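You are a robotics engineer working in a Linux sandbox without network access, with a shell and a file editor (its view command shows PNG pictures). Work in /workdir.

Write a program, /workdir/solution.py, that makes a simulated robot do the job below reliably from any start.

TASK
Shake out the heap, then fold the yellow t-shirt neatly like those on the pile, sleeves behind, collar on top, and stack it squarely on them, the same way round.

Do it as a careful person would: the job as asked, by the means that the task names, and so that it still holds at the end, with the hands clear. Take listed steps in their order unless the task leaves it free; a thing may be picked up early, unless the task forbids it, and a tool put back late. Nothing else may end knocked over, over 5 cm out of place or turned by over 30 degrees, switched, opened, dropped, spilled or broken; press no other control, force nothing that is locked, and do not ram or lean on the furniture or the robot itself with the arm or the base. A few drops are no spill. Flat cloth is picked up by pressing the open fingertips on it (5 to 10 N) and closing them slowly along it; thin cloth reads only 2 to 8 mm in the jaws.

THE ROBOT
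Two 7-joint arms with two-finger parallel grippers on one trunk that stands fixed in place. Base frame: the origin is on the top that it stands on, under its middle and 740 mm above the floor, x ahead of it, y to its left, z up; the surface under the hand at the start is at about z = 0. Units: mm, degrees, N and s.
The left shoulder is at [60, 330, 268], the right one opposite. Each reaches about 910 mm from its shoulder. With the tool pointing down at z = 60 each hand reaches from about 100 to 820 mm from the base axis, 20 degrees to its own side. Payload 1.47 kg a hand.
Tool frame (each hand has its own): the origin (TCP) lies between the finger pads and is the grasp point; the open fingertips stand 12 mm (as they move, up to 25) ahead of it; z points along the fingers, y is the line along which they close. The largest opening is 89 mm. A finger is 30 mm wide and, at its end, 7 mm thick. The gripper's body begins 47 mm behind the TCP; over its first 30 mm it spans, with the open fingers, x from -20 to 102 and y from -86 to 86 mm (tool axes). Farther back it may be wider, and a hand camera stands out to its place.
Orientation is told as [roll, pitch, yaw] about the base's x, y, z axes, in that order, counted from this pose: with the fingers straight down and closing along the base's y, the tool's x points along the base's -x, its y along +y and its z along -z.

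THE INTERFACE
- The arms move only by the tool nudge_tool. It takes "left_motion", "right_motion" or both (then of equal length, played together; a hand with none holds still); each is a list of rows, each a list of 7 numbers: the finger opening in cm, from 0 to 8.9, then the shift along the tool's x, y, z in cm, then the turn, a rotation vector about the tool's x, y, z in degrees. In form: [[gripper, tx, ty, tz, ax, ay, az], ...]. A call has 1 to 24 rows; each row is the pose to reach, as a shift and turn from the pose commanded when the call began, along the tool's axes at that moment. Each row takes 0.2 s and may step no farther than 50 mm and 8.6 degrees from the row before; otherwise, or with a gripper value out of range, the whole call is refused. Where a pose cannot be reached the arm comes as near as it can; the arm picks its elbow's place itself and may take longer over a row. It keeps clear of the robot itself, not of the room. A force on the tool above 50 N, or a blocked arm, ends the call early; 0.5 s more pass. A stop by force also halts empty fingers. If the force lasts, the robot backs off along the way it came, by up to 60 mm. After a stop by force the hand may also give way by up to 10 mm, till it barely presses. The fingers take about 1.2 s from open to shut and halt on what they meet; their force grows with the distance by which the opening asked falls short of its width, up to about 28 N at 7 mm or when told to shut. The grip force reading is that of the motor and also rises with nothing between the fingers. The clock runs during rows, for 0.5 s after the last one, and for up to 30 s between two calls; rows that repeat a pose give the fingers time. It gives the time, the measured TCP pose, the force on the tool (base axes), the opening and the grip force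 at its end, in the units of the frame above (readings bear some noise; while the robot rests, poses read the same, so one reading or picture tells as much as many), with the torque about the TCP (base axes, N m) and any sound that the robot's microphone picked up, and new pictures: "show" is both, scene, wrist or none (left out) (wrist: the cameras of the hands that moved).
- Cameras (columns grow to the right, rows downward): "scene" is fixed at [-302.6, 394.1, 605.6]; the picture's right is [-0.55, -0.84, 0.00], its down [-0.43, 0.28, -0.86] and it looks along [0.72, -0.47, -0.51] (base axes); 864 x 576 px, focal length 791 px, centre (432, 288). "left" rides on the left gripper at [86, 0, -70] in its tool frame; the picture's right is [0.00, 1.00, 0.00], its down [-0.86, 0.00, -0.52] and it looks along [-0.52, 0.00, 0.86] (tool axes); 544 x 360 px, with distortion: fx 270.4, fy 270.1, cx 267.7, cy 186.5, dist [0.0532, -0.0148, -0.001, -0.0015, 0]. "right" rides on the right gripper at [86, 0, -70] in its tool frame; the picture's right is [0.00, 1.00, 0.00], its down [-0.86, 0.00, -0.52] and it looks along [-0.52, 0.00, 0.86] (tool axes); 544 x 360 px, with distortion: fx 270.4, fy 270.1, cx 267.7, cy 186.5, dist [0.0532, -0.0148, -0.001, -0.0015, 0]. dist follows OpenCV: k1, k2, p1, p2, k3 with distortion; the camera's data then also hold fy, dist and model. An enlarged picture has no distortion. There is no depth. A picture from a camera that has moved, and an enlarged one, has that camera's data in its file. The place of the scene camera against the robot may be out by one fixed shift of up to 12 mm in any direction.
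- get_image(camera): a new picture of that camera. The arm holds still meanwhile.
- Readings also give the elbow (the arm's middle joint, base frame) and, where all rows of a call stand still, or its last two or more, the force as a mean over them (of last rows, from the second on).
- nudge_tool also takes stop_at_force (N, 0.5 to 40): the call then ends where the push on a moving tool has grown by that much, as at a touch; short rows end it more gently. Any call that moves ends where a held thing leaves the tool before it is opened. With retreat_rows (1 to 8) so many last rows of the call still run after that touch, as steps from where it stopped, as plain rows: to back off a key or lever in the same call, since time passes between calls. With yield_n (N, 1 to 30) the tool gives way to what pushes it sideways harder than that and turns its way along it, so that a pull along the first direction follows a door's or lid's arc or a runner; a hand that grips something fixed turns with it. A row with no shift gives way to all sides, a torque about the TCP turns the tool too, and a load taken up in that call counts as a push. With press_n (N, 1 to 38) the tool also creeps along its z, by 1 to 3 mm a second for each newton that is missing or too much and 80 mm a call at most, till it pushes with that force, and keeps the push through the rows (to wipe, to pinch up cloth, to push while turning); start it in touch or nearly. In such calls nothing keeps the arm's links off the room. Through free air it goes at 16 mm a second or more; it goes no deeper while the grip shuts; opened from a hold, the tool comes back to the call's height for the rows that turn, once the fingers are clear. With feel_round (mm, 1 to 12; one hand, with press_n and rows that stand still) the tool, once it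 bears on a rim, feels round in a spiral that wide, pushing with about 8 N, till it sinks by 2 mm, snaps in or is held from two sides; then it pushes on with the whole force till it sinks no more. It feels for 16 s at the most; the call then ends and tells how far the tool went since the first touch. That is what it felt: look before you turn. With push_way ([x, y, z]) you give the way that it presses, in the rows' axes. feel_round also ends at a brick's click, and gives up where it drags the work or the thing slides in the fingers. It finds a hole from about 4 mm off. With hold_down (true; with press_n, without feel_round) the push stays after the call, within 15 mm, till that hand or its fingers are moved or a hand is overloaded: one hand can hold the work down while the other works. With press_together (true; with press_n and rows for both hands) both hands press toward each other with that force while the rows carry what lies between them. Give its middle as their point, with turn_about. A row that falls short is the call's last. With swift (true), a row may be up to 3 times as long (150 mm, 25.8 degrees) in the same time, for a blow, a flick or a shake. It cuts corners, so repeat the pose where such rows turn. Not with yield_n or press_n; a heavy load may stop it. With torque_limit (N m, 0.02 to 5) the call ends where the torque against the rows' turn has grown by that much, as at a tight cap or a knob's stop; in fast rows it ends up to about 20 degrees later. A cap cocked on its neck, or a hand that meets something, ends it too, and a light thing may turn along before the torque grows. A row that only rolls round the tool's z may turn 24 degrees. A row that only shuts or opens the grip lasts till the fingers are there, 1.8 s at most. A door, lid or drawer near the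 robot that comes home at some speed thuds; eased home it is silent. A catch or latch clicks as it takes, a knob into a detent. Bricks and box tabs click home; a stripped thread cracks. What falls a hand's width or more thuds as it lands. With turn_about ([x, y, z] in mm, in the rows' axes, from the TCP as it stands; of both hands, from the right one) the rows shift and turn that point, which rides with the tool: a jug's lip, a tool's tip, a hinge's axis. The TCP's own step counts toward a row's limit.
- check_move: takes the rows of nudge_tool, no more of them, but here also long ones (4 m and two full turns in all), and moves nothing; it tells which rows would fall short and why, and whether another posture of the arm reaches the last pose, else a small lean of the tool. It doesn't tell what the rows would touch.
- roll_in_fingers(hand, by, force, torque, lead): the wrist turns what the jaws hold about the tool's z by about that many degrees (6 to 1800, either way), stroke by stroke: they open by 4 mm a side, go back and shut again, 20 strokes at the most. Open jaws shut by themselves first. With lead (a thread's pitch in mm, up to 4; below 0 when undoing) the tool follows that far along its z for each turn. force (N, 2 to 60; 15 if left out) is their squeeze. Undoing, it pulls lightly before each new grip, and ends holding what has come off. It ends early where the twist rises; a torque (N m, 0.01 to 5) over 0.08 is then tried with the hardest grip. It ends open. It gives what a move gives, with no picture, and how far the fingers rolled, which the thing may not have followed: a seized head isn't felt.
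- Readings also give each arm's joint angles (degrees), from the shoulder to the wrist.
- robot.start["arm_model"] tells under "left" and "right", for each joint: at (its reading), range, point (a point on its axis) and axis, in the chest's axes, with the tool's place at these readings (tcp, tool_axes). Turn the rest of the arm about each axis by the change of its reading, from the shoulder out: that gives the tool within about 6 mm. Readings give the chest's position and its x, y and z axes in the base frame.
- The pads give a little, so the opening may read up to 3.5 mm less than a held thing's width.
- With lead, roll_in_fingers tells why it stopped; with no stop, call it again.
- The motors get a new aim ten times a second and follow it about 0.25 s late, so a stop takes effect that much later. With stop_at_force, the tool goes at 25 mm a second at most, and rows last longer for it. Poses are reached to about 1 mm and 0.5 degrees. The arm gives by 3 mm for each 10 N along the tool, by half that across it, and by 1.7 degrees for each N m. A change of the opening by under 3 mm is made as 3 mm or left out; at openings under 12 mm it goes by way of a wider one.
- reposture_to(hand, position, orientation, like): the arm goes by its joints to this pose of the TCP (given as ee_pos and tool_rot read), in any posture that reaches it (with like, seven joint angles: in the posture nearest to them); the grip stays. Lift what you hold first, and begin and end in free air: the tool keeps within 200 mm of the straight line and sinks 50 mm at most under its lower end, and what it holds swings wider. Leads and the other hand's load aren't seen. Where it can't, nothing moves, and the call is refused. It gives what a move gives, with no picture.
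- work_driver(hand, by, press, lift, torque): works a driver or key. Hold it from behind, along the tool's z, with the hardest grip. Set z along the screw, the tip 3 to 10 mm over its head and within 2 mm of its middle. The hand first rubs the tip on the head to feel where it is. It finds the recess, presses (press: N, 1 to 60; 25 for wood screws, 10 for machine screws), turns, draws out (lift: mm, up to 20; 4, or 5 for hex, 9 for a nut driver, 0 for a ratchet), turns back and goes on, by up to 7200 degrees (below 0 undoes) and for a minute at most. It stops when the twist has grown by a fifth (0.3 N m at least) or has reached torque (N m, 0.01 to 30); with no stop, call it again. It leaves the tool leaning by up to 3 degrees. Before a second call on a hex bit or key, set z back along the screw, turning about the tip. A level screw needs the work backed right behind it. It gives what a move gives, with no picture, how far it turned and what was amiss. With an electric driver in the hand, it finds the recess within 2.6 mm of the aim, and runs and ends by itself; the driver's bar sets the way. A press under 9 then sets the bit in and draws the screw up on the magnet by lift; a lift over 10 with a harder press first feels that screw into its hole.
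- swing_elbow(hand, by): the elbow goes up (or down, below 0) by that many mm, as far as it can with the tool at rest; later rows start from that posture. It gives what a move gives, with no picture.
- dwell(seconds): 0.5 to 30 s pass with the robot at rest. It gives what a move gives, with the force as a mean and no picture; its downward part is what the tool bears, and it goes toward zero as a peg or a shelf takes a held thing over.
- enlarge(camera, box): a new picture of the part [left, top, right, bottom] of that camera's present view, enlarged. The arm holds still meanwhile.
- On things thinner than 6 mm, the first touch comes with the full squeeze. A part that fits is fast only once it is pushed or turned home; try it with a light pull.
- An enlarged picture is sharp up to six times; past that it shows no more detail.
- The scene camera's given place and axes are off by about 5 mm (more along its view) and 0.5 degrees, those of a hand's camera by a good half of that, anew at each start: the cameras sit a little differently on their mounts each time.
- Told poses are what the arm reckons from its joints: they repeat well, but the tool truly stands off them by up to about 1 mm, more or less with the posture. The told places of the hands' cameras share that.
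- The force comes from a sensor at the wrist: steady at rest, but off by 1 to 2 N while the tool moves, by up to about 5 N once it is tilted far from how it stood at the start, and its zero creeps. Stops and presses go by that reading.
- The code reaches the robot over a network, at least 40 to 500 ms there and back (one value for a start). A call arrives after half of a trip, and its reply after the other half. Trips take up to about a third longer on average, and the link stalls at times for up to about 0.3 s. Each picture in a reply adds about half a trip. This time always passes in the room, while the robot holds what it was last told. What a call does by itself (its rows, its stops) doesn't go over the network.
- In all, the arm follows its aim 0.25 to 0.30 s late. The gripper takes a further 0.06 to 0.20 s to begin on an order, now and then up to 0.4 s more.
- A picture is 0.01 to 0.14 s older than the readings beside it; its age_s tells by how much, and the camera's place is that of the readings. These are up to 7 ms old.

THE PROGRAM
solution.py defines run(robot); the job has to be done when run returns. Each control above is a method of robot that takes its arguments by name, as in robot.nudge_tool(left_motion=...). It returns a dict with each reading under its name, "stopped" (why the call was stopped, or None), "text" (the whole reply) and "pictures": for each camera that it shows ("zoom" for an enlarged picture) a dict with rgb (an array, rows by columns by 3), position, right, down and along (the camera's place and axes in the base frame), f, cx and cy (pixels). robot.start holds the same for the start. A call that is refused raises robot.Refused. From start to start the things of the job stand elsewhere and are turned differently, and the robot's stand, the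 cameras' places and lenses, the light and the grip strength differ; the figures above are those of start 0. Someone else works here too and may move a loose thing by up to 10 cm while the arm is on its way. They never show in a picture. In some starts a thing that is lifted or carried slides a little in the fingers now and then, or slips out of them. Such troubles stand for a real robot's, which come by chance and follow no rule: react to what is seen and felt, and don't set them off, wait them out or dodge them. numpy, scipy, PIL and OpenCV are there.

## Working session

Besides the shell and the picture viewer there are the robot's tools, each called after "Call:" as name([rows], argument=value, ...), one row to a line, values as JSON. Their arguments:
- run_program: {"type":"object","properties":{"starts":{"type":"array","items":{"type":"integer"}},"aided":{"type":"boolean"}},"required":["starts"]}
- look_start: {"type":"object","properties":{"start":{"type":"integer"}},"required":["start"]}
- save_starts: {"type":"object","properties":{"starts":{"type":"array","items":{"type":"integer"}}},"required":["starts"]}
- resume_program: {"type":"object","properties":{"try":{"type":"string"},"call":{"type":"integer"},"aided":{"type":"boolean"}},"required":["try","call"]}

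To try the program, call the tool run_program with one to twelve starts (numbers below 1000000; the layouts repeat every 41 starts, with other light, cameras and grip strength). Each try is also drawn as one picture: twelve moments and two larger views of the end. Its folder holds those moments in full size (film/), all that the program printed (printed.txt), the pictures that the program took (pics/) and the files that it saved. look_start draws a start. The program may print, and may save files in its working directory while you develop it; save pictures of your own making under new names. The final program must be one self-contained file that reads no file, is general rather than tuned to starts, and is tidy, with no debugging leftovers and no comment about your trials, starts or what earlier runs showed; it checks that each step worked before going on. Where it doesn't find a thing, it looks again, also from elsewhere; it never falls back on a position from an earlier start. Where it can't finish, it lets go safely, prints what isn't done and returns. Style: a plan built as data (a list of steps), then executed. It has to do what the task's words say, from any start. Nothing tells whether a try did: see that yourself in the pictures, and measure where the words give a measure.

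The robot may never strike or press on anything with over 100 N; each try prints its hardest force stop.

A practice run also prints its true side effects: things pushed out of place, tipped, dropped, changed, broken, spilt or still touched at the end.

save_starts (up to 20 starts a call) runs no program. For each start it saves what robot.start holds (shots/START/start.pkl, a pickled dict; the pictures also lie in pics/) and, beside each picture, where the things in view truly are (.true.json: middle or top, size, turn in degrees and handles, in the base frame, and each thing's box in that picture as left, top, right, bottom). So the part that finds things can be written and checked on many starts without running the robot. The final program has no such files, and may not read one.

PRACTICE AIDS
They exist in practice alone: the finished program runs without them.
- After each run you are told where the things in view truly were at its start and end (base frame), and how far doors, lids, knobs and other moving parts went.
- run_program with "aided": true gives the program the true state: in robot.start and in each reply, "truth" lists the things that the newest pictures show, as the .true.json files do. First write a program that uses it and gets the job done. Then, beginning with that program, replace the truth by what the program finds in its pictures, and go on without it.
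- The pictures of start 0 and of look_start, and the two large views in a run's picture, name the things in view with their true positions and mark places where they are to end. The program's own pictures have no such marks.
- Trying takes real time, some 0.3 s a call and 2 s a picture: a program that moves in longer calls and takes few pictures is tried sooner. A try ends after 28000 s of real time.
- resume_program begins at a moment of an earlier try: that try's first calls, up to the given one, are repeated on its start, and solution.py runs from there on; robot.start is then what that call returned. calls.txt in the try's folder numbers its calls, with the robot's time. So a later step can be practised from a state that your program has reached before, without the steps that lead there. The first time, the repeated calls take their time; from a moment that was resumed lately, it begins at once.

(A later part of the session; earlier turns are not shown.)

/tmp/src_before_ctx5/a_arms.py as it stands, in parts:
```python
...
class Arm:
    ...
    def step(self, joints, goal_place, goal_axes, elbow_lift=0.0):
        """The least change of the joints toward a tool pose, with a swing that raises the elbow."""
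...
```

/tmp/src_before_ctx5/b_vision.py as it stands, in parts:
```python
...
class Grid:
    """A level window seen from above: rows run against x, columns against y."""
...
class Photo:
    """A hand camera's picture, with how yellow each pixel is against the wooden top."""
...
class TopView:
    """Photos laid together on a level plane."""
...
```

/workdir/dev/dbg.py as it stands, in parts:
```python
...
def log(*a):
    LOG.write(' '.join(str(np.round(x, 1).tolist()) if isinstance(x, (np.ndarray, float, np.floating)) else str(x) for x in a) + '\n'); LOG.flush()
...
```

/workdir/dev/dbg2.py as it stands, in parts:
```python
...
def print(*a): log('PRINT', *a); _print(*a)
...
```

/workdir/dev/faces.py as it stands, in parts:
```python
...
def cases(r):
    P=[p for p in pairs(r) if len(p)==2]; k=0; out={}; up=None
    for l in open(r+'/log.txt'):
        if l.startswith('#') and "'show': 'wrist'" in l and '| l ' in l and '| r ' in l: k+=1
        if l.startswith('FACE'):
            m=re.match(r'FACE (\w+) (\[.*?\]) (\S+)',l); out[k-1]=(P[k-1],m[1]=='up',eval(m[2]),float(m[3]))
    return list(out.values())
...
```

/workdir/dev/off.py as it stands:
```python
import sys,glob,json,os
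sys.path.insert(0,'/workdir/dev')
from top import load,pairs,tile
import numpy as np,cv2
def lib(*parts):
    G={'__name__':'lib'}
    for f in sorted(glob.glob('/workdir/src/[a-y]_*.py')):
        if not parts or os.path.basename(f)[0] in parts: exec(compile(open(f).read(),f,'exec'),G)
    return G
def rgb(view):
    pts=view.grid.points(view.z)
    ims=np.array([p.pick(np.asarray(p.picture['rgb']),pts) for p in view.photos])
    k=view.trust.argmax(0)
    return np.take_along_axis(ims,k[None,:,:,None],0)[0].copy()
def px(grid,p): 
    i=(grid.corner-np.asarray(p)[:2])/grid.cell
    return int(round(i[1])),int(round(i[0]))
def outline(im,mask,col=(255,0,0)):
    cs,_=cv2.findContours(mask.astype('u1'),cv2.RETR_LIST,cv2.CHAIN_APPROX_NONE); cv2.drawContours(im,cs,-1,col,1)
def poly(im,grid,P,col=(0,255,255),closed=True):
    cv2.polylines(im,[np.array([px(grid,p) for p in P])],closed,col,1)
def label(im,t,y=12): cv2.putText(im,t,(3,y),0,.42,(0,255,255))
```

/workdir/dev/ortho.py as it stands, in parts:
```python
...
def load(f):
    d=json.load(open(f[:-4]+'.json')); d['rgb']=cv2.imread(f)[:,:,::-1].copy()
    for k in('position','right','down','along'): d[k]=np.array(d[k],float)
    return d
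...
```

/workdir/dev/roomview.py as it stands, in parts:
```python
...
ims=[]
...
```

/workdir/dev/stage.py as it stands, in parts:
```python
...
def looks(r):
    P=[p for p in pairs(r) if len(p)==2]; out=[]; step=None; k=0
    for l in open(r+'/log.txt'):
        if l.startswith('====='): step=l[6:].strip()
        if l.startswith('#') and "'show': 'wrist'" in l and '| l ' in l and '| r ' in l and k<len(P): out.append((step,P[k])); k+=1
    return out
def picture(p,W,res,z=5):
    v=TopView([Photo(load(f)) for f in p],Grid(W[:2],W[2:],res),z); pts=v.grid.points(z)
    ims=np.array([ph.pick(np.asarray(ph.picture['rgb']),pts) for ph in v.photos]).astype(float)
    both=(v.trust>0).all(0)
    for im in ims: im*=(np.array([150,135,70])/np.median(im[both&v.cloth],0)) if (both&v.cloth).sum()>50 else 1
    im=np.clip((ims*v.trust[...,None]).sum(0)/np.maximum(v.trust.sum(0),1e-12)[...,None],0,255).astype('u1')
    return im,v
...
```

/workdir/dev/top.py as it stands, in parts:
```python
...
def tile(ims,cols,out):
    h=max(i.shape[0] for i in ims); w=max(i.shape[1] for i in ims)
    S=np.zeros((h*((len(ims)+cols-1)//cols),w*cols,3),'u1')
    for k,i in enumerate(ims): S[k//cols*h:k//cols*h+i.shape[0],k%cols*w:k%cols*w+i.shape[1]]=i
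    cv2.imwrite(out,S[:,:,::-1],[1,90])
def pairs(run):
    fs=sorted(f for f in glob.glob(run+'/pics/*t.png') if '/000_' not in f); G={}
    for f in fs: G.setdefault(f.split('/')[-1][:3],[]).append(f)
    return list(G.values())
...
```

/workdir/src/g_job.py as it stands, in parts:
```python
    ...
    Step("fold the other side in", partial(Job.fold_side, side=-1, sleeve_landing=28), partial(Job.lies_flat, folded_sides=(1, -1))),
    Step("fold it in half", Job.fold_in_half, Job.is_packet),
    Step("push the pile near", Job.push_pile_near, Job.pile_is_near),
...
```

View /workdir/pics/a.jpg

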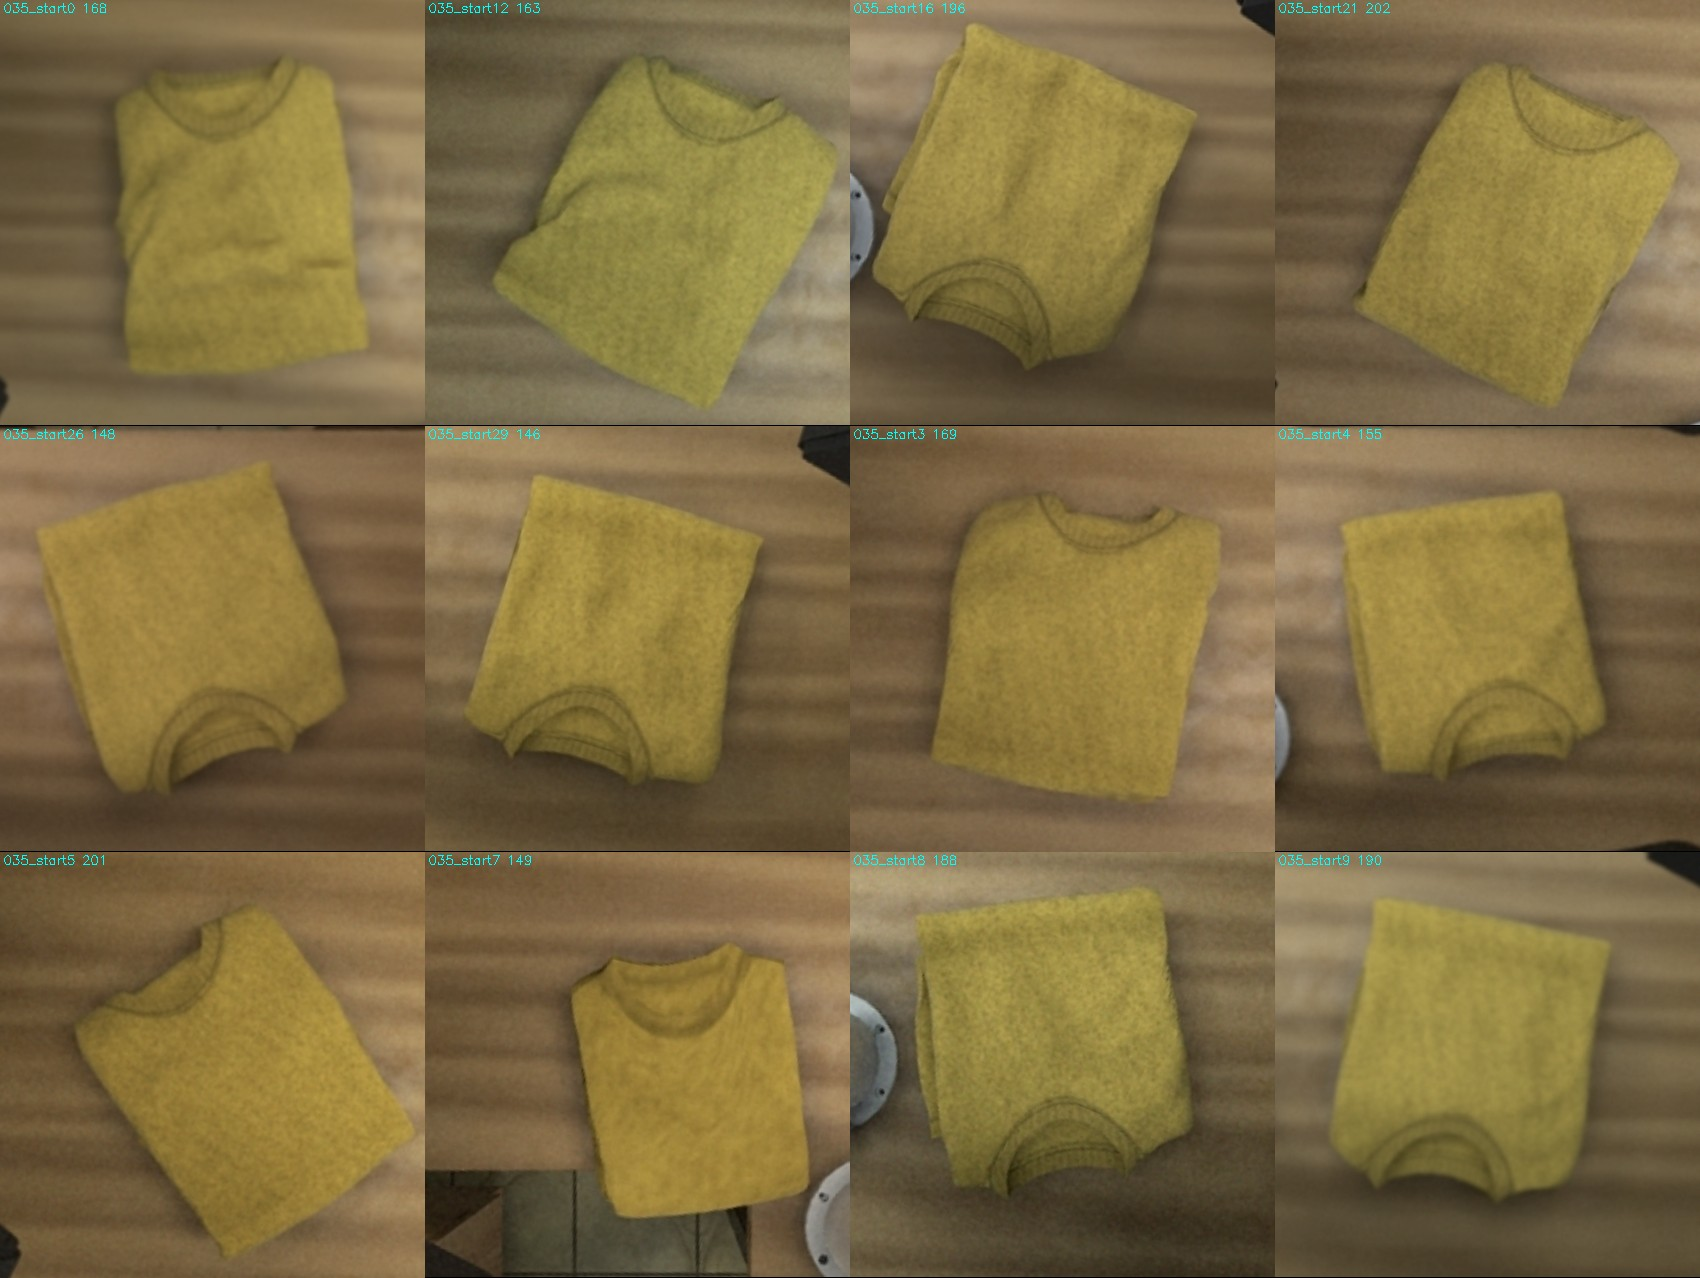

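```bash
cd /workdir && cat > dev/ends.py <<'E'
# ends.py runs... : the packet's true corners in the frame of the pile's top shirt (u from its collar edge -114.5 .. fold +114.5)
import sys,re,numpy as np
for r in sys.argv[1:]:
    piles=None; step=''; out=[]
    for l in open(r+'/log.txt'):
        if l.startswith('====='): step=l[6:].strip()
        if l.startswith('BLOCK') and step=='fold it in half': pk=l.strip()[6:]
        if l.startswith('    piles'): piles=eval(l[10:].replace('np.float64',''))
        if l.startswith('    truth') and piles and ('stack' in step or 'back' in step):
            m=re.match(r'    truth (.*) box (.*) neck (.*) open (\S+) top (\S+)',l); own,box,neck=[np.array(eval(m[k])) for k in (1,2,3)]
            if float(m[5])<55: continue
            c,a=piles[0]; a=np.radians(a); R=np.array([[np.cos(a),np.sin(a)],[-np.sin(a),np.cos(a)]]); loc=lambda p:(p[...,:2]-c[:2])@R.T
            b=loc(box); b=b[np.lexsort((b[:,1],b[:,0]>0))]; n=loc(neck)
            low='' if len(piles)<2 else f' low {np.round(loc(np.array(piles[1][0]))).astype(int).tolist()} {piles[1][1]-piles[0][1]:.0f}'
            out.append(f"   {step[:5]:5} collar end {np.round(b[:2]).astype(int).tolist()} fold end {np.round(b[2:]).astype(int).tolist()} neck {np.round(n).astype(int).tolist()} z{neck[2]:.0f} top {m[5]}{low}")
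    print(r[5:],'packet',locals().get('pk')); print('\n'.join(out[:1]+out[-1:]))
E
python dev/ends.py runs/035_*; tail -12 runs/035_start7/log.txt | cut -c1-330; tail -22 runs/035_start5/log.txt | cut -c1-300
```

```text
035_start0 packet [226.8, -7.4] -1.1 226.2 184.4
   stack collar end [[-102, -93], [-112, 76]] fold end [[107, -92], [105, 90]] neck [-120, -4] z35 top 81.0 low [-10, -1] -3
   push  collar end [[-103, -95], [-115, 73]] fold end [[109, -98], [108, 86]] neck [-121, -7] z33 top 81.0 low [-10, -1] -1
035_start12 packet [212.7, -11.8] -0.1 232.5 193.0
   stack collar end [[-100, -108], [-125, 79]] fold end [[108, -93], [108, 100]] neck [-121, -31] z33 top 82.0 low [-10, -2] -2
   push  collar end [[-103, -108], [-124, 80]] fold end [[112, -96], [110, 96]] neck [-123, -31] z31 top 81.0 low [-6, -1] 0
035_start16 packet [203.1, 5.1] -0.6 231.3 194.4
   stack collar end [[-90, -114], [-96, 93]] fold end [[108, -107], [107, 87]] neck [-109, 0] z43 top 81.0 low [-9, 4] -3
   push  collar end [[-96, -111], [-99, 87]] fold end [[109, -109], [110, 78]] neck [-114, -5] z43 top 80.0 low [-4, -9] 0
035_start21 packet [211.9, -12.1] 3.3 222.4 181.0
   stack collar end [[-116, -86], [-107, 90]] fold end [[107, -95], [105, 83]] neck [-120, -8] z29 top 84.0 low [-6, -3] -2
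   push  collar end [[-116, -89], [-106, 89]] fold end [[109, -100], [111, 78]] neck [-120, -9] z29 top 84.0 low [-1, -3] 0
035_start26 packet [203.3, -4.9] -2.6 230.3 189.5
   stack collar end [[-86, -102], [-98, 89]] fold end [[109, -100], [112, 89]] neck [-99, 4] z43 top 78.0 low [-9, 4] -2
   push  collar end [[-90, -103], [-101, 88]] fold end [[107, -101], [111, 87]] neck [-103, 4] z43 top 78.0 low [-7, -2] -2
035_start29 packet [216.1, -14.0] 1.5 223.1 186.2
   stack collar end [[-98, -96], [-91, 105]] fold end [[103, -95], [107, 94]] neck [-102, 9] z43 top 75.0 low [-9, 3] -3
   push  collar end [[-99, -99], [-94, 103]] fold end [[102, -96], [107, 93]] neck [-105, 7] z43 top 72.0 low [-5, 4] -1
035_start3 packet [212.3, -8.9] 0.9 224.9 186.5
   stack collar end [[-111, -109], [-135, 81]] fold end [[100, -93], [90, 91]] neck [-124, -7] z16 top 76.0 low [-12, -1] -3
   push  collar end [[-112, -111], [-130, 89]] fold end [[98, -99], [90, 85]] neck [-125, -8] z12 top 75.0 low [-11, 7] -1
035_start4 packet [223.7, 4.9] -2.2 213.1 177.0
   stack collar end [[-86, -97], [-99, 82]] fold end [[106, -80], [98, 95]] neck [-97, -15] z48 top 78.0 low [-3, 5] -2
   push  collar end [[-85, -104], [-101, 78]] fold end [[106, -85], [98, 90]] neck [-100, -19] z47 top 75.0 low [-6, -4] 0
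035_start5 packet [206.6, -6.7] 3.2 226.5 179.4
   stack collar end [[-117, -95], [-127, 81]] fold end [[110, -83], [105, 92]] neck [-120, -8] z24 top 77.0 low [-9, -2] -3
   push  collar end [[-122, -95], [-128, 83]] fold end [[106, -88], [105, 88]] neck [-121, -6] z18 top 77.0 low [-4, 4] -1
035_start7 packet [207.3, 9.5] -1.0 222.7 188.1

035_start8 packet [208.3, 1.3] -2.6 231.0 183.8
   stack collar end [[-75, -105], [-96, 92]] fold end [[109, -95], [112, 91]] neck [-95, 7] z43 top 79.0 low [-8, -3] -2
   push  collar end [[-78, -107], [-98, 90]] fold end [[109, -96], [112, 88]] neck [-98, 5] z43 top 78.0 low [-7, -3] -2
035_start9 packet [202.9, 3.0] -0.6 231.5 185.4
   stack collar end [[-80, -103], [-93, 87]] fold end [[113, -92], [105, 97]] neck [-94, -3] z43 top 78.0 low [-9, 5] -2
   push  collar end [[-82, -106], [-98, 82]] fold end [[113, -96], [107, 91]] neck [-97, -7] z43 top 78.0 low [-5, 5] -1
PILE [185.1, 487.7] -172.2 225.4 175.4 expected [197.0, 507.5] 186.6
PUSH 90 [185.1, 487.7] -172.2 -> [325.0, 236.0] -172.3 r 176.6
    room 16 [(0, 'left', 'joint', (2, 10, [-54, -27, 20, 179, 13, 36, -108], [195, 449, 28, 119, 8, 4, 60]))]
    room 16 [(0, 'left', 'joint', (2, 10, [-54, -27, 20, 179, 13, 36, 72], [195, 449, 28, 299, 8, 4, 60]))]
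#121 [1602s t=282.4] repos {'like': [-70, -18, 0, 145, 0, 62, 28]}  | l [166, 624, 163] [-4, -8, -82] F[0.2, 0.1, -0.1] w88.4 e48 j-72,-18,2,145,1,62,27
#122 [1603s t=284.0] nudge   | l [167, 625, 23] [0, 0, -83] F[0.3, -0.2, 0.1] w59.6 e75 j-71,-2,1,161,0,21,27
#123 [1608s t=287.3] nudge  STOP stopped in row 11 (left hand): the force on the tool passed its limit at 51 N (the readings are from after the stop); the commanded pose is now the measured one | l [197, 509, 44] [-6, 1, -63] F[2.7, 4.9, 0.4] w56.8 e43 j-63,-23,17,173,5,34,64
    HARDEST ['stops so far: 1, the hardest at 51 N']
PRINT push the pile near stopped in row 11 (left hand): the force on the tool passed its limit at 51 N (the readings are from after the stop); the commanded pose is now the measured one
#124 [1611s t=289.2] nudge   | l [200, 513, 45] [-6, 2, -63] F[2.5, 5.6, 0.3] w60.4 e44 j-64,-22,17,173,5,34,64 | r [400, -300, 400] [-4, 9, -25] F[0.2, 0.3, -0.5] w88.8 e48 j57,-22,-40,103,-11,104,-136
#125 [1615s t=290.7] nudge   | l [198, 510, 158] [-17, 7, -64] F[0.3, 0.0, -0.2] w60.4 e18 j-63,-35,20,158,-1,69,70 | r [400, -300, 400] [-4, 9, -25] F[0.1, 0.3, -0.5] w88.8 e48 j57,-22,-40,103,-11,104,-136
END
    truth [[330.0, 650.0, 49.0], [395.0, 546.0, 43.0], [390.0, 556.0, 43.0], [335.0, 607.0, 56.0]] box [[190.0, 575.0, 53.0], [294.0, 433.0, 58.0], [481.0, 573.0, 29.0], [371.0, 714.0, 36.0]] neck [422.0, 642.0, 19.0] open 0.3 top 77.0
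PILE [328.6, 569.0] -142.6 233.9 183.4 expected [335.9, 566.5] 212.4
PUSH 90 [328.6, 569.0] -142.6 -> [340.2, 558.9] -145.5 r 381.4
#160 [1740s t=368.4] repos {'like': [-62, -9, 0, 139, 0, 49, 65]}  | l [244, 680, 155] [0, 0, -53] F[-0.3, -0.2, 0.2] w88.8 e63 j-61,-8,-1,139,0,50,65
#161 [1741s t=369.8] nudge   | l [244, 680, 14] [0, -4, -52] F[-0.2, 0.3, 0.0] w88.8 e114 j-61,12,-2,143,9,26,57
#162 [1764s t=374.2] nudge   | l [270, 660, 156] [0, 0, -55] F[-0.4, 0.1, 0.4] w88.8 e60 j-55,-9,-2,140,-1,49,68
#163 [1768s t=379.5] repos {'like': [-48, 11, 0, 74, 9, 122, -160]}  | l [359, 598, 400] [0, 28, 64] F[-0.6, 0.7, 0.3] w88.8 e133 j-47,11,0,74,9,121,-160
#164 [1770s t=380.3] nudge {'show': 'wrist'}  | l [359, 599, 400] [0, 28, 64] F[-0.5, 0.7, 0.3] w88.8 e133 j-47,11,0,74,9,121,-160
BLOCK [339.0, 557.4] 213.9 234.2 183.3
COLLAR [2.7, 1.4]
    piles [([338.0, 554.0, 31.0], -147.0), ([343.0, 553.0, 10.0], -148.0)]
    truth [[345.0, 639.0, 49.0], [404.0, 531.0, 43.0], [400.0, 541.0, 43.0], [348.0, 595.0, 56.0]] box [[201.0, 570.0, 53.0], [298.0, 423.0, 58.0], [491.0, 554.0, 28.0], [389.0, 700.0, 36.0]] neck [436.0, 625.0, 18.0] open 0.3 top 77.0
PILE [339.0, 557.4] -146.1 234.2 183.3 expected [340.2, 558.9] 214.5
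PUSH 180 [339.0, 557.4] -146.1 -> [357.1, 573.2] -146.5 r 237.2
    room 4 [(0, 'left', 'joint', (-4, 4, [-42, -27, -8, 185, 5, 20, 160], [206, 469, 23, 394, -6, 2, 79]))]
#165 [1777s t=388.6] repos {'like': [-44, -24, 0, 150, 0, 82, 170]}  | l [206, 469, 163] [-5, 28, 33] F[-0.3, 0.4, 0.7] w88.8 e10 j-45,-24,1,150,0,82,170
#166 [1779s t=390.4] nudge   | l [206, 470, 38] [-5, 0, 34] F[-0.4, -0.2, 0.3] w78.8 e4 j-53,-31,10,181,20,32,152
    SHORT 
PRINT push the pile back the left hand did not reach its place
#167 [1780s t=391.2] nudge   | l [206, 470, 38] [-5, 0, 34] F[-0.4, -0.1, 0.3] w78.8 e4 j-53,-31,10,181,20,32,152 | r [398, -299, 403] [-4, 9, -25] F[0.1, 0.2, -0.7] w88.8 e39 j43,-19,-30,103,-7,103,-140
#168 [1781s t=392.6] nudge   | l [205, 469, 160] [10, 21, 36] F[0.2, 0.0, 0.3] w78.8 e17 j-62,-36,27,156,4,76,170 | r [398, -299, 403] [-4, 9, -26] F[-0.2, 0.6, -0.5] w88.8 e38 j43,-19,-30,103,-7,103,-140
END
```

View /workdir/runs/035_start7/film.png

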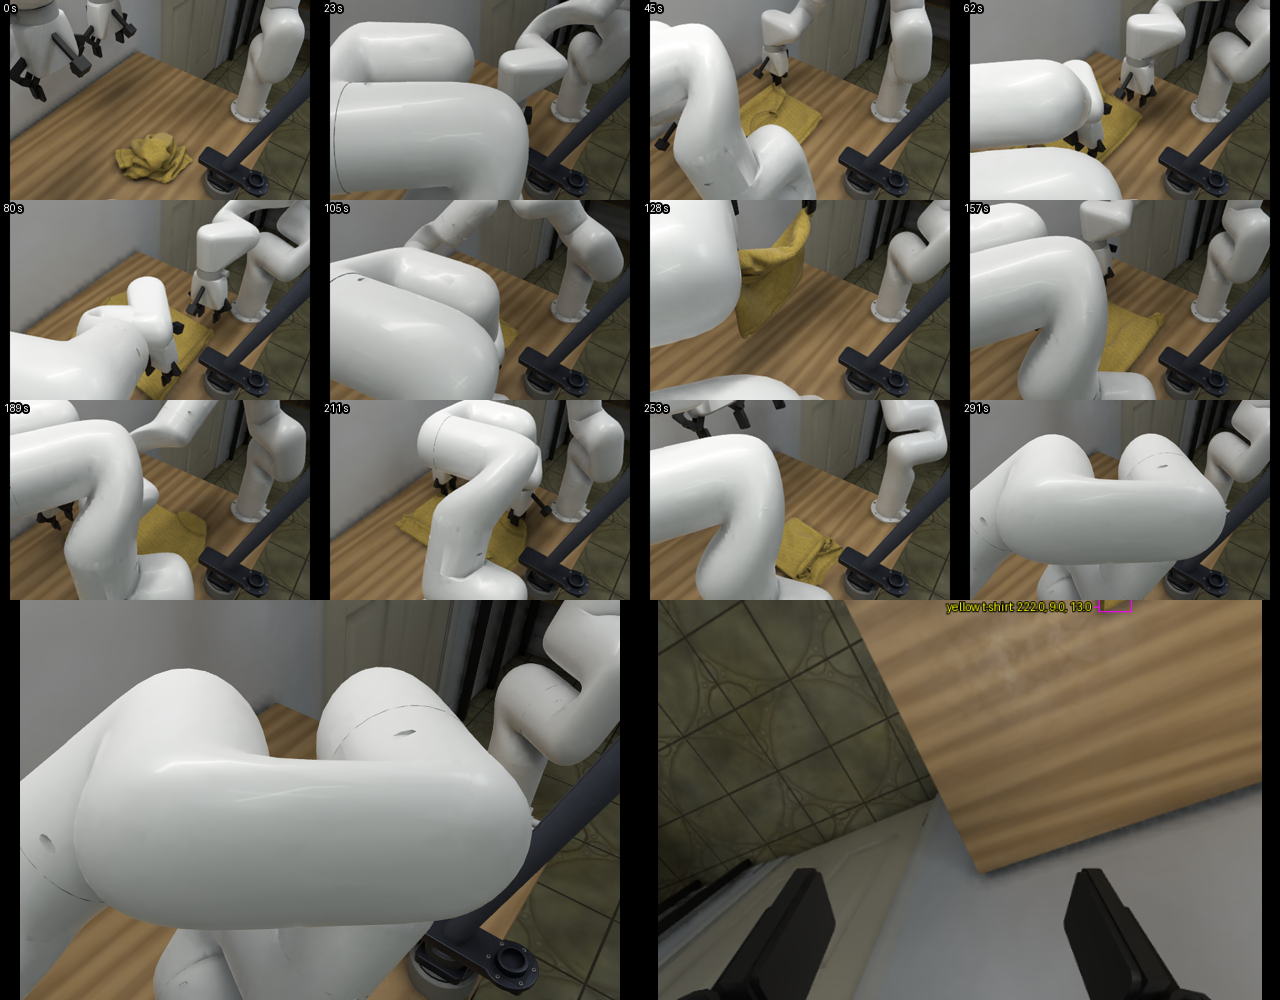

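```bash
cd /workdir && awk '/===== push the pile near/{p=1} p' runs/035_start7/log.txt | cut -c1-260 | head -24; cat dev/roomview.py; python - <<'E'
import sys; sys.path.insert(0,'/workdir/dev')
from off import *
G=lib(); globals().update(G); ims=[]
for r in ('runs/035_start7','runs/035_start5','runs/035_start0','runs/035_start9','runs/035_start8','runs/035_start26'):
    P=[p for p in pairs(r) if len(p)==1]; s=1 if 'left' in P[0][0] else -1
    ph=[Photo(load(p[0])) for p in P]
    g=Grid((-200,660),sorted((s*100,s*950)),1.6); v=TopView(ph,g,0); im=rgb(v); im[~v.seen]=0
    for x in range(-100,700,100):
        cv2.line(im,px(g,(x,-1000)),px(g,(x,1000)),(0,255,255) if x==0 else (90,160,255),1)
    for y in range(-900,1000,100): cv2.line(im,px(g,(-300,y)),px(g,(700,y)),(0,255,255) if abs(y)==500 else (90,160,255),1)
    label(im,r); ims.append(im)
tile(ims,3,'/workdir/pics/a.jpg')
E
```

```text
===== push the pile near
#113 [1574s t=257.9] nudge {'swift': True}  | r [400, -300, 401] [-4, 9, -25] F[0.3, 0.2, -0.4] w88.8 e48 j57,-22,-40,103,-11,104,-136
#114 [1577s t=261.1] repos {'like': [-44, -10, 0, 98, 8, 118, -163]}  | l [298, 513, 400] [0, 28, 59] F[0.1, -0.1, 0.2] w88.4 e61 j-45,-10,1,98,8,118,-163
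#115 [1579s t=262.0] nudge {'show': 'wrist'}  | l [298, 513, 400] [0, 28, 59] F[0.2, -0.1, 0.1] w88.4 e61 j-45,-10,1,98,8,118,-163
BLOCK [275.3, 474.6] 161.9 218.1 174.6
COLLAR [3.8, 1.4]
    piles [([279.0, 479.0, 31.0], 162.0), ([289.0, 481.0, 10.0], 159.0)]
    truth [[135.0, 61.0, 25.0], [147.0, -39.0, 37.0], [202.0, -40.0, 15.0], [213.0, 36.0, 20.0]] box [[114.0, 100.0, 7.0], [105.0, -79.0, 7.0], [321.0, -84.0, 8.0], [318.0, 101.0, 8.0]] neck [101.0, 11.0, 2.0] open 0.3 top 45.0
PILE [275.3, 474.6] 161.9 218.1 174.6 expected [274.9, 474.8] 161.8
PUSH 0 [275.3, 474.6] 161.9 -> [197.0, 507.5] -173.4 r 322.8
#116 [1584s t=266.4] repos {'like': [-15, -12, 0, 142, 0, 49, -33]}  | l [426, 425, 154] [0, 0, 162] F[0.2, -0.1, 0.1] w88.4 e52 j-16,-12,2,143,0,49,-33
#117 [1585s t=267.9] nudge   | l [426, 426, 15] [0, 0, 162] F[0.3, 0.0, 0.2] w88.4 e157 j-16,10,1,148,0,23,-32
#118 [1591s t=272.3] nudge   | l [339, 524, 154] [2, -3, -173] F[0.2, -0.2, -0.4] w88.4 e24 j-26,-17,-9,146,-3,54,-26
#119 [1595s t=275.9] repos {'like': [-63, -16, 0, 105, 7, 119, -164]}  | l [207, 551, 400] [0, 28, 77] F[0.2, -0.3, 0.1] w88.4 e41 j-59,-16,-4,104,7,119,-163
#120 [1596s t=276.8] nudge {'show': 'wrist'}  | l [207, 551, 400] [0, 28, 77] F[0.3, 0.0, 0.0] w88.4 e41 j-59,-16,-4,104,7,119,-163
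BLOCK [185.1, 487.7] 187.8 225.4 175.4
COLLAR [3.8, 1.6]
    piles [([191.0, 493.0, 31.0], -172.0), ([202.0, 503.0, 10.0], -175.0)]
    truth [[135.0, 61.0, 25.0], [147.0, -39.0, 37.0], [202.0, -40.0, 15.0], [213.0, 36.0, 20.0]] box [[114.0, 100.0, 7.0], [105.0, -79.0, 7.0], [321.0, -84.0, 8.0], [318.0, 101.0, 8.0]] neck [101.0, 11.0, 2.0] open 0.3 top 45.0
PILE [185.1, 487.7] -172.2 225.4 175.4 expected [197.0, 507.5] 186.6
PUSH 90 [185.1, 487.7] -172.2 -> [325.0, 236.0] -172.3 r 176.6
    room 16 [(0, 'left', 'joint', (2, 10, [-54, -27, 20, 179, 13, 36, -108], [195, 449, 28, 119, 8, 4, 60]))]
    room 16 [(0, 'left', 'joint', (2, 10, [-54, -27, 20, 179, 13, 36, 72], [195, 449, 28, 299, 8, 4, 60]))]
#121 [1602s t=282.4] repos {'like': [-70, -18, 0, 145, 0, 62, 28]}  | l [166, 624, 163] [-4, -8, -82] F[0.2, 0.1, -0.1] w88.4 e48 j-72,-18,2,145,1,62,27
# roomview.py runs... : all one-hand pictures and the first pair of a run, laid on the table plane
import sys; sys.path.insert(0,'/workdir/dev')
from off import *
G=lib(); G.pop('__name__'); globals().update(G)
ims=[]
for r in sys.argv[1:]:
    P=pairs(r); fs=P[0]+[p[0] for p in P if len(p)==1]
    s=np.sign(load(fs[2])['position'][1])
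    g=Grid((-300,700),(-100,1000) if s>0 else (-1000,100),2.2)
    v=TopView([Photo(load(f)) for f in fs],g,0); im=rgb(v); im[~v.seen]=0
    for x in range(-200,700,100): poly(im,g,[(x,-1000),(x,1000)],(90,90,90)); cv2.putText(im,str(x),(2,px(g,(x,0))[1]),0,.35,(0,255,255))
    for y in range(-1000,1000,100): poly(im,g,[(-300,y),(700,y)],(90,90,90)); cv2.putText(im,str(y),(px(g,(0,y))[0],450),0,.35,(0,255,255))
    label(im,r); ims.append(im)
tile(ims,3,'/workdir/pics/a.jpg')
```

View /workdir/pics/a.jpg

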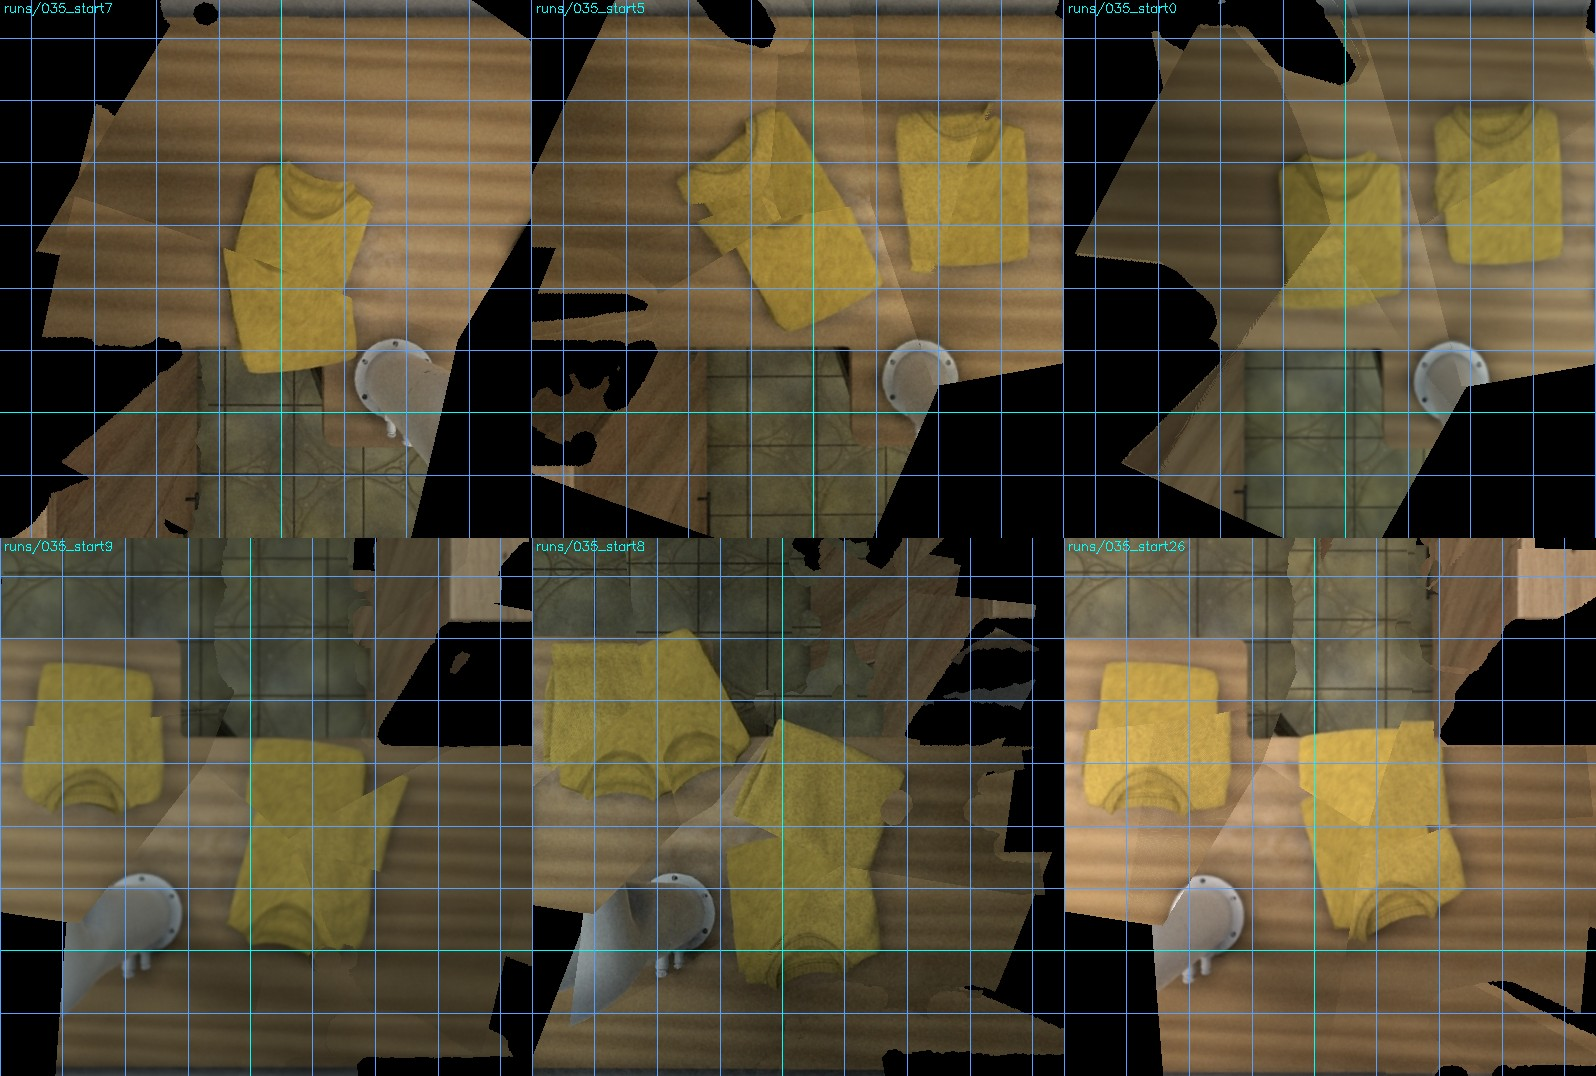

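```bash
cd /workdir && WIN=50,390,-150,150 python dev/stage.py 6 1.0 "in half" " 0,1" runs/035_start{0,3,5,7,12,21,4,8,9,16,26,29}; cp pics/a.jpg pics/b.jpg;  WIN=50,560,-170,170 python dev/stage.py 6 1.15 "other side" " 0,1" runs/035_start{0,3,5,7,12,21,4,8,9,16,26,29}
```

```text
(no output)
```

View /workdir/pics/b.jpg

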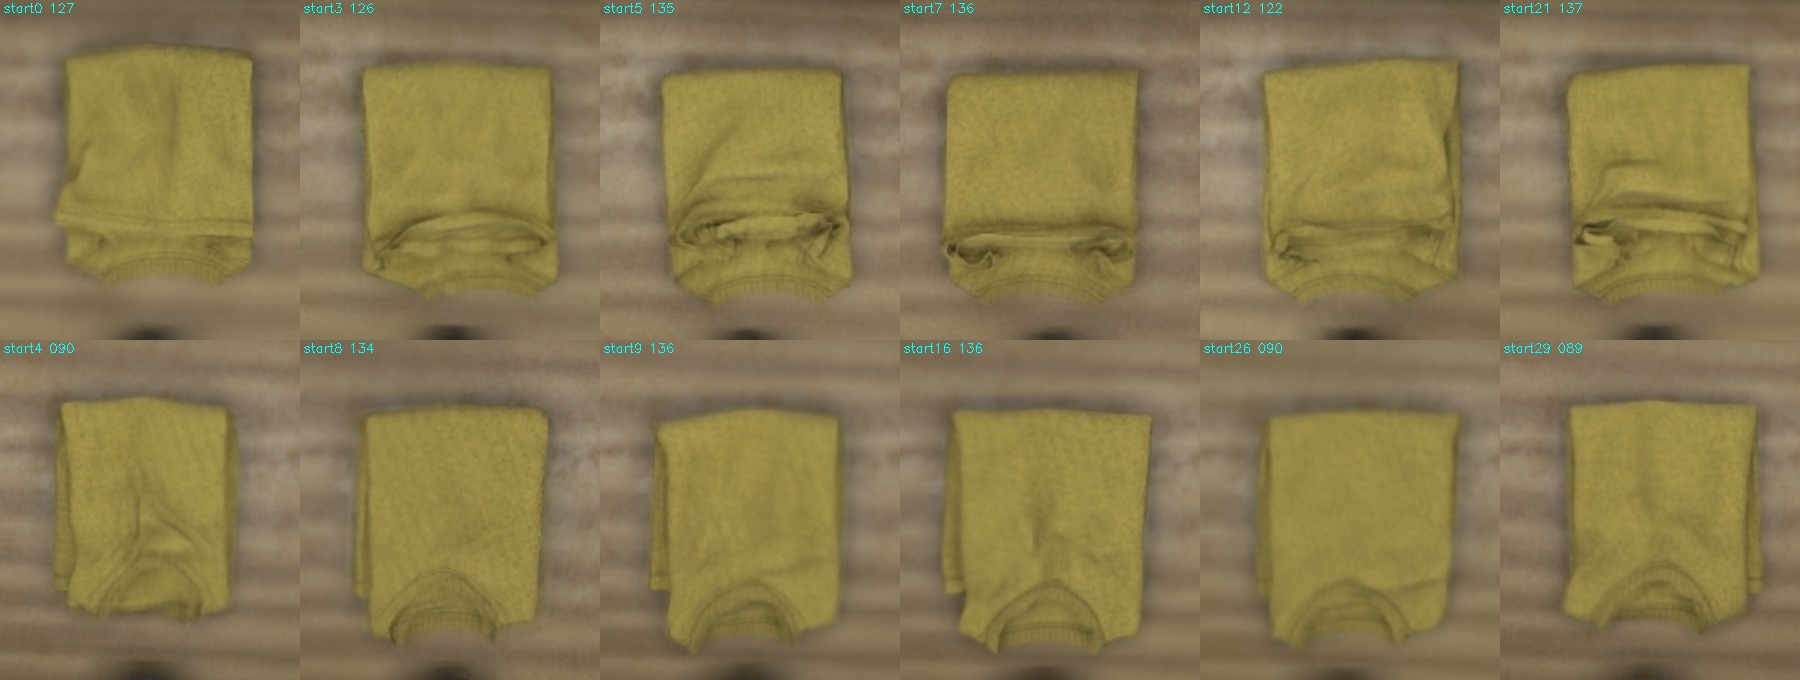

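View /workdir/pics/a.jpg

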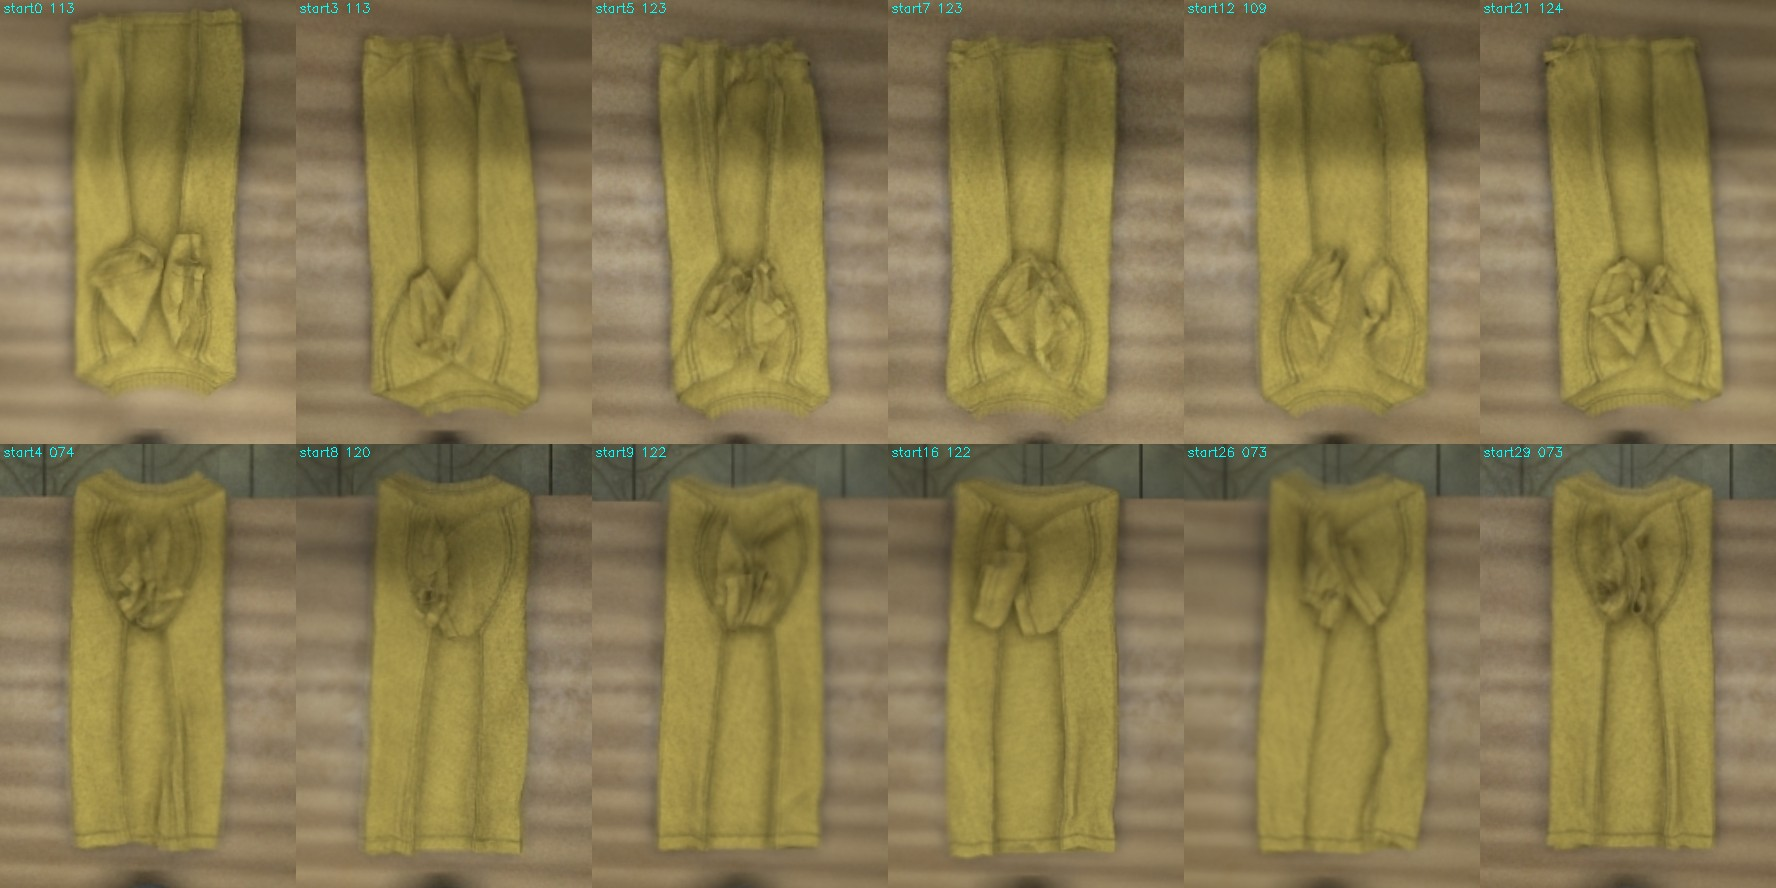

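```bash
cd /workdir && python - <<'E'
import sys; sys.path.insert(0,'/workdir/dev')
from stage import *
ims=[]
for s in (3,5,7,12,21,0):
    L=looks(f'runs/035_start{s}'); k=[i for i,(n,p) in enumerate(L) if 'one side' in n][0]
    im,v=picture(L[2][1],(40,200,-200,200),1.0); label(im,f'{s} spread1'); ims.append(im)
    im,v=picture(L[k-2][1],(230,390,-200,200),1.0); label(im,f'{s} sleeves'); ims.append(im)
    for j in (k-1,k):
        im,v=picture(L[j][1],(400,560,-200,200),1.0); label(im,f'{s} {L[j][0]}'); ims.append(im)
tile(ims,4,'/workdir/pics/a.jpg')
E
awk '/===== turn it/{p=1} /===== fold the other/{p=0} p' runs/035_start5/log.txt | cut -c1-250 | tail -32
```

```text
HEM [414.7, 181.3] [429.1, -118.9] 300.6
#68 [988s t=145.9] nudge {'swift': True}  | l [403, 158, 112] [0, 0, 93] F[0.0, 0.0, 0.0] w39.6 e87 j53,-6,-27,144,-4,41,-57 | r [413, -97, 113] [0, 0, 93] F[-0.2, -0.2, 0.2] w39.6 e107 j55,1,-22,136,1,42,120
#69 [993s t=147.3] nudge   | l [402, 160, 31] [0, 0, 93] F[-0.4, 0.0, -0.1] w39.6 e130 j53,8,-25,147,8,26,-67 | r [413, -97, 30] [0, 0, 93] F[-0.4, 0.1, -0.3] w39.6 e139 j60,14,-25,139,12,29,112
#70 [1006s t=149.2] nudge {'press_n': 7}  | l [384, 158, 27] [0, 0, 93] F[-0.8, -0.2, 8.2] w3.6 e125 j53,6,-24,150,7,24,-64 | r [395, -97, 27] [0, 0, 93] F[-0.6, 0.0, 7.5] w6.0 e132 j61,12,-25,142,11,27,114
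#71 [1028s t=152.2] nudge   | l [308, 127, 463] [0, 0, 91] F[-0.2, -0.1, -0.5] w3.6 e25 j55,-25,-10,101,-4,104,-45 | r [310, -130, 463] [0, 0, 91] F[-0.5, 0.1, -0.7] w4.4 e37 j63,-25,-16,100,-7,104,136
#72 [1040s t=154.0] nudge {'swift': True}  | l [310, 130, 465] [0, 0, 91] F[-0.2, -0.1, -0.5] w3.6 e27 j56,-24,-11,100,-5,104,-45 | r [310, -130, 465] [0, 0, 91] F[-0.1, 0.4, -0.6] w4.4 e36 j63,-25,-16,100,-7,104,136
#73 [1061s t=157.3] nudge   | l [215, 131, 316] [12, 0, 90] F[-0.4, 0.1, 0.0] w3.6 e-12 j56,-38,-8,134,4,91,-40 | r [215, -131, 315] [12, 0, 90] F[-0.4, 0.0, -0.8] w4.4 e2 j62,-39,-12,134,2,91,142
#74 [1086s t=160.4] nudge   | l [486, 130, 34] [0, 0, 91] F[-0.5, 0.2, -0.2] w3.6 e176 j46,20,-20,128,13,33,-74 | r [486, -130, 34] [0, 0, 90] F[-0.5, 0.3, -0.5] w4.4 e172 j50,21,-25,128,16,34,103
#75 [1094s t=161.8] nudge   | l [486, 130, 34] [0, 0, 91] F[-0.4, 0.0, -0.1] w45.2 e176 j46,20,-20,128,13,33,-74 | r [485, -130, 34] [0, 0, 90] F[-0.6, 0.2, -0.6] w44.4 e172 j50,21,-25,128,16,34,104
#76 [1097s t=163.3] nudge   | l [485, 130, 118] [0, 0, 91] F[0.0, 0.1, -0.1] w45.2 e139 j48,9,-23,126,5,46,-68 | r [485, -130, 119] [0, 0, 90] F[-0.2, -0.1, -0.3] w44.4 e136 j53,10,-28,126,6,46,110
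#78 [1102s t=168.3] nudge {'show': 'wrist', 'swift': True}  | l [330, 111, 440] [0, 26, 0] F[0.0, 0.3, 0.2] w88.8 e96 j49,-3,-19,84,14,120,-145 | r [330, -109, 440] [0, 26, 0] F[-0.8, 0.0, -0.4] w88.8 e99 j61,-2,-30,84,13,121,-145
#79 [1103s t=169.6] repos {'like': [71, -4, -40, 84, 13, 120, -144]}  | l [330, 111, 440] [0, 26, 0] F[-0.1, 0.2, 0.3] w88.8 e98 j65,-3,-35,84,13,120,-144
    truth [[500.0, 154.0, 2.0], [503.0, -152.0, 2.0], [211.0, -178.0, 1.0], [191.0, 147.0, 9.0]] box [[151.0, 173.0, 10.0], [157.0, -202.0, 6.0], [503.0, -152.0, 2.0], [500.0, 154.0, 2.0]] neck [93.0, -22.0, 2.0] open 0.9 top 28.0
LOOK [294.7, -8.7] 136130
FIT () [81.9, -16.4] 2.0 miss 3.8 14.9
NECK 5.1
FACE down [81.9, -16.4] 2.0 seen False
CHECK turn it face down ok
===== fold one side in
    rooms [13, 24] 0.1s
#81 [1108s t=174.7] nudge {'swift': True}  | l [474, 146, 112] [0, 0, 2] F[-0.3, -0.2, 0.1] w39.6 e128 j61,8,-37,130,7,44,-159 | r [184, 172, 111] [0, 0, -178] F[-0.6, 0.0, -0.3] w40.4 e125 j54,19,23,115,-10,48,82
#82 [1114s t=176.1] nudge   | l [474, 146, 31] [0, 0, 2] F[-0.6, 0.2, 0.1] w39.6 e160 j59,21,-34,132,21,33,-169 | r [184, 172, 31] [0, 0, -178] F[-0.2, 0.0, 0.5] w40.4 e145 j56,28,20,117,-15,37,84
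#83 [1129s t=177.9] nudge {'press_n': 7}  | l [475, 126, 27] [0, 0, 2] F[-1.2, 2.0, 6.5] w2.8 e163 j59,22,-32,130,22,33,-167 | r [185, 155, 29] [0, 0, -178] F[-0.3, 1.1, 6.5] w4.0 e142 j55,25,20,122,-15,35,84
#84 [1158s t=181.0] nudge   | l [474, 65, 37] [0, 0, 2] F[-0.6, -0.4, 1.2] w2.4 e159 j63,25,-31,123,22,37,-161 | r [188, 22, 39] [0, 0, -178] F[-0.3, 0.0, 0.9] w3.6 e95 j47,5,23,148,-4,28,72
#85 [1171s t=182.4] nudge   | l [474, 65, 37] [0, 0, 2] F[-0.4, 0.0, 0.2] w35.6 e158 j63,25,-31,123,22,37,-161 | r [188, 22, 40] [0, 0, -178] F[-0.3, 0.0, -0.2] w35.6 e95 j47,5,23,148,-4,28,72
#86 [1187s t=184.7] nudge   | l [476, 31, 122] [0, 0, 2] F[-0.4, -0.1, 0.1] w35.6 e137 j68,18,-34,116,14,49,-152 | r [190, -12, 124] [0, 0, -178] F[0.0, 0.0, -0.3] w35.6 e23 j47,-16,22,151,8,44,60
    rooms [18, 34] 0.0s
#88 [1193s t=189.1] nudge {'show': 'wrist', 'swift': True}  | l [330, 108, 441] [0, 26, 0] F[0.0, 0.0, 0.3] w88.8 e100 j71,-3,-40,84,13,120,-144 | r [331, -110, 440] [0, 26, 0] F[-0.4, 0.2, -0.5] w88.8 e101 j75,-3,-44,84,13,120,-144
    truth [[506.0, 39.0, 25.0], [503.0, -152.0, 2.0], [211.0, -178.0, 1.0], [202.0, 14.0, 16.0]] box [[100.0, 69.0, 5.0], [157.0, -202.0, 6.0], [503.0, -152.0, 2.0], [512.0, 86.0, 4.0]] neck [93.0, -21.0, 2.0] open 0.7 top 36.0
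LOOK [296.1, -46.4] 104679
FIT (1,) [83.3, -17.4] 2.3 miss 4.0 20.1
CHECK fold one side in ok
```

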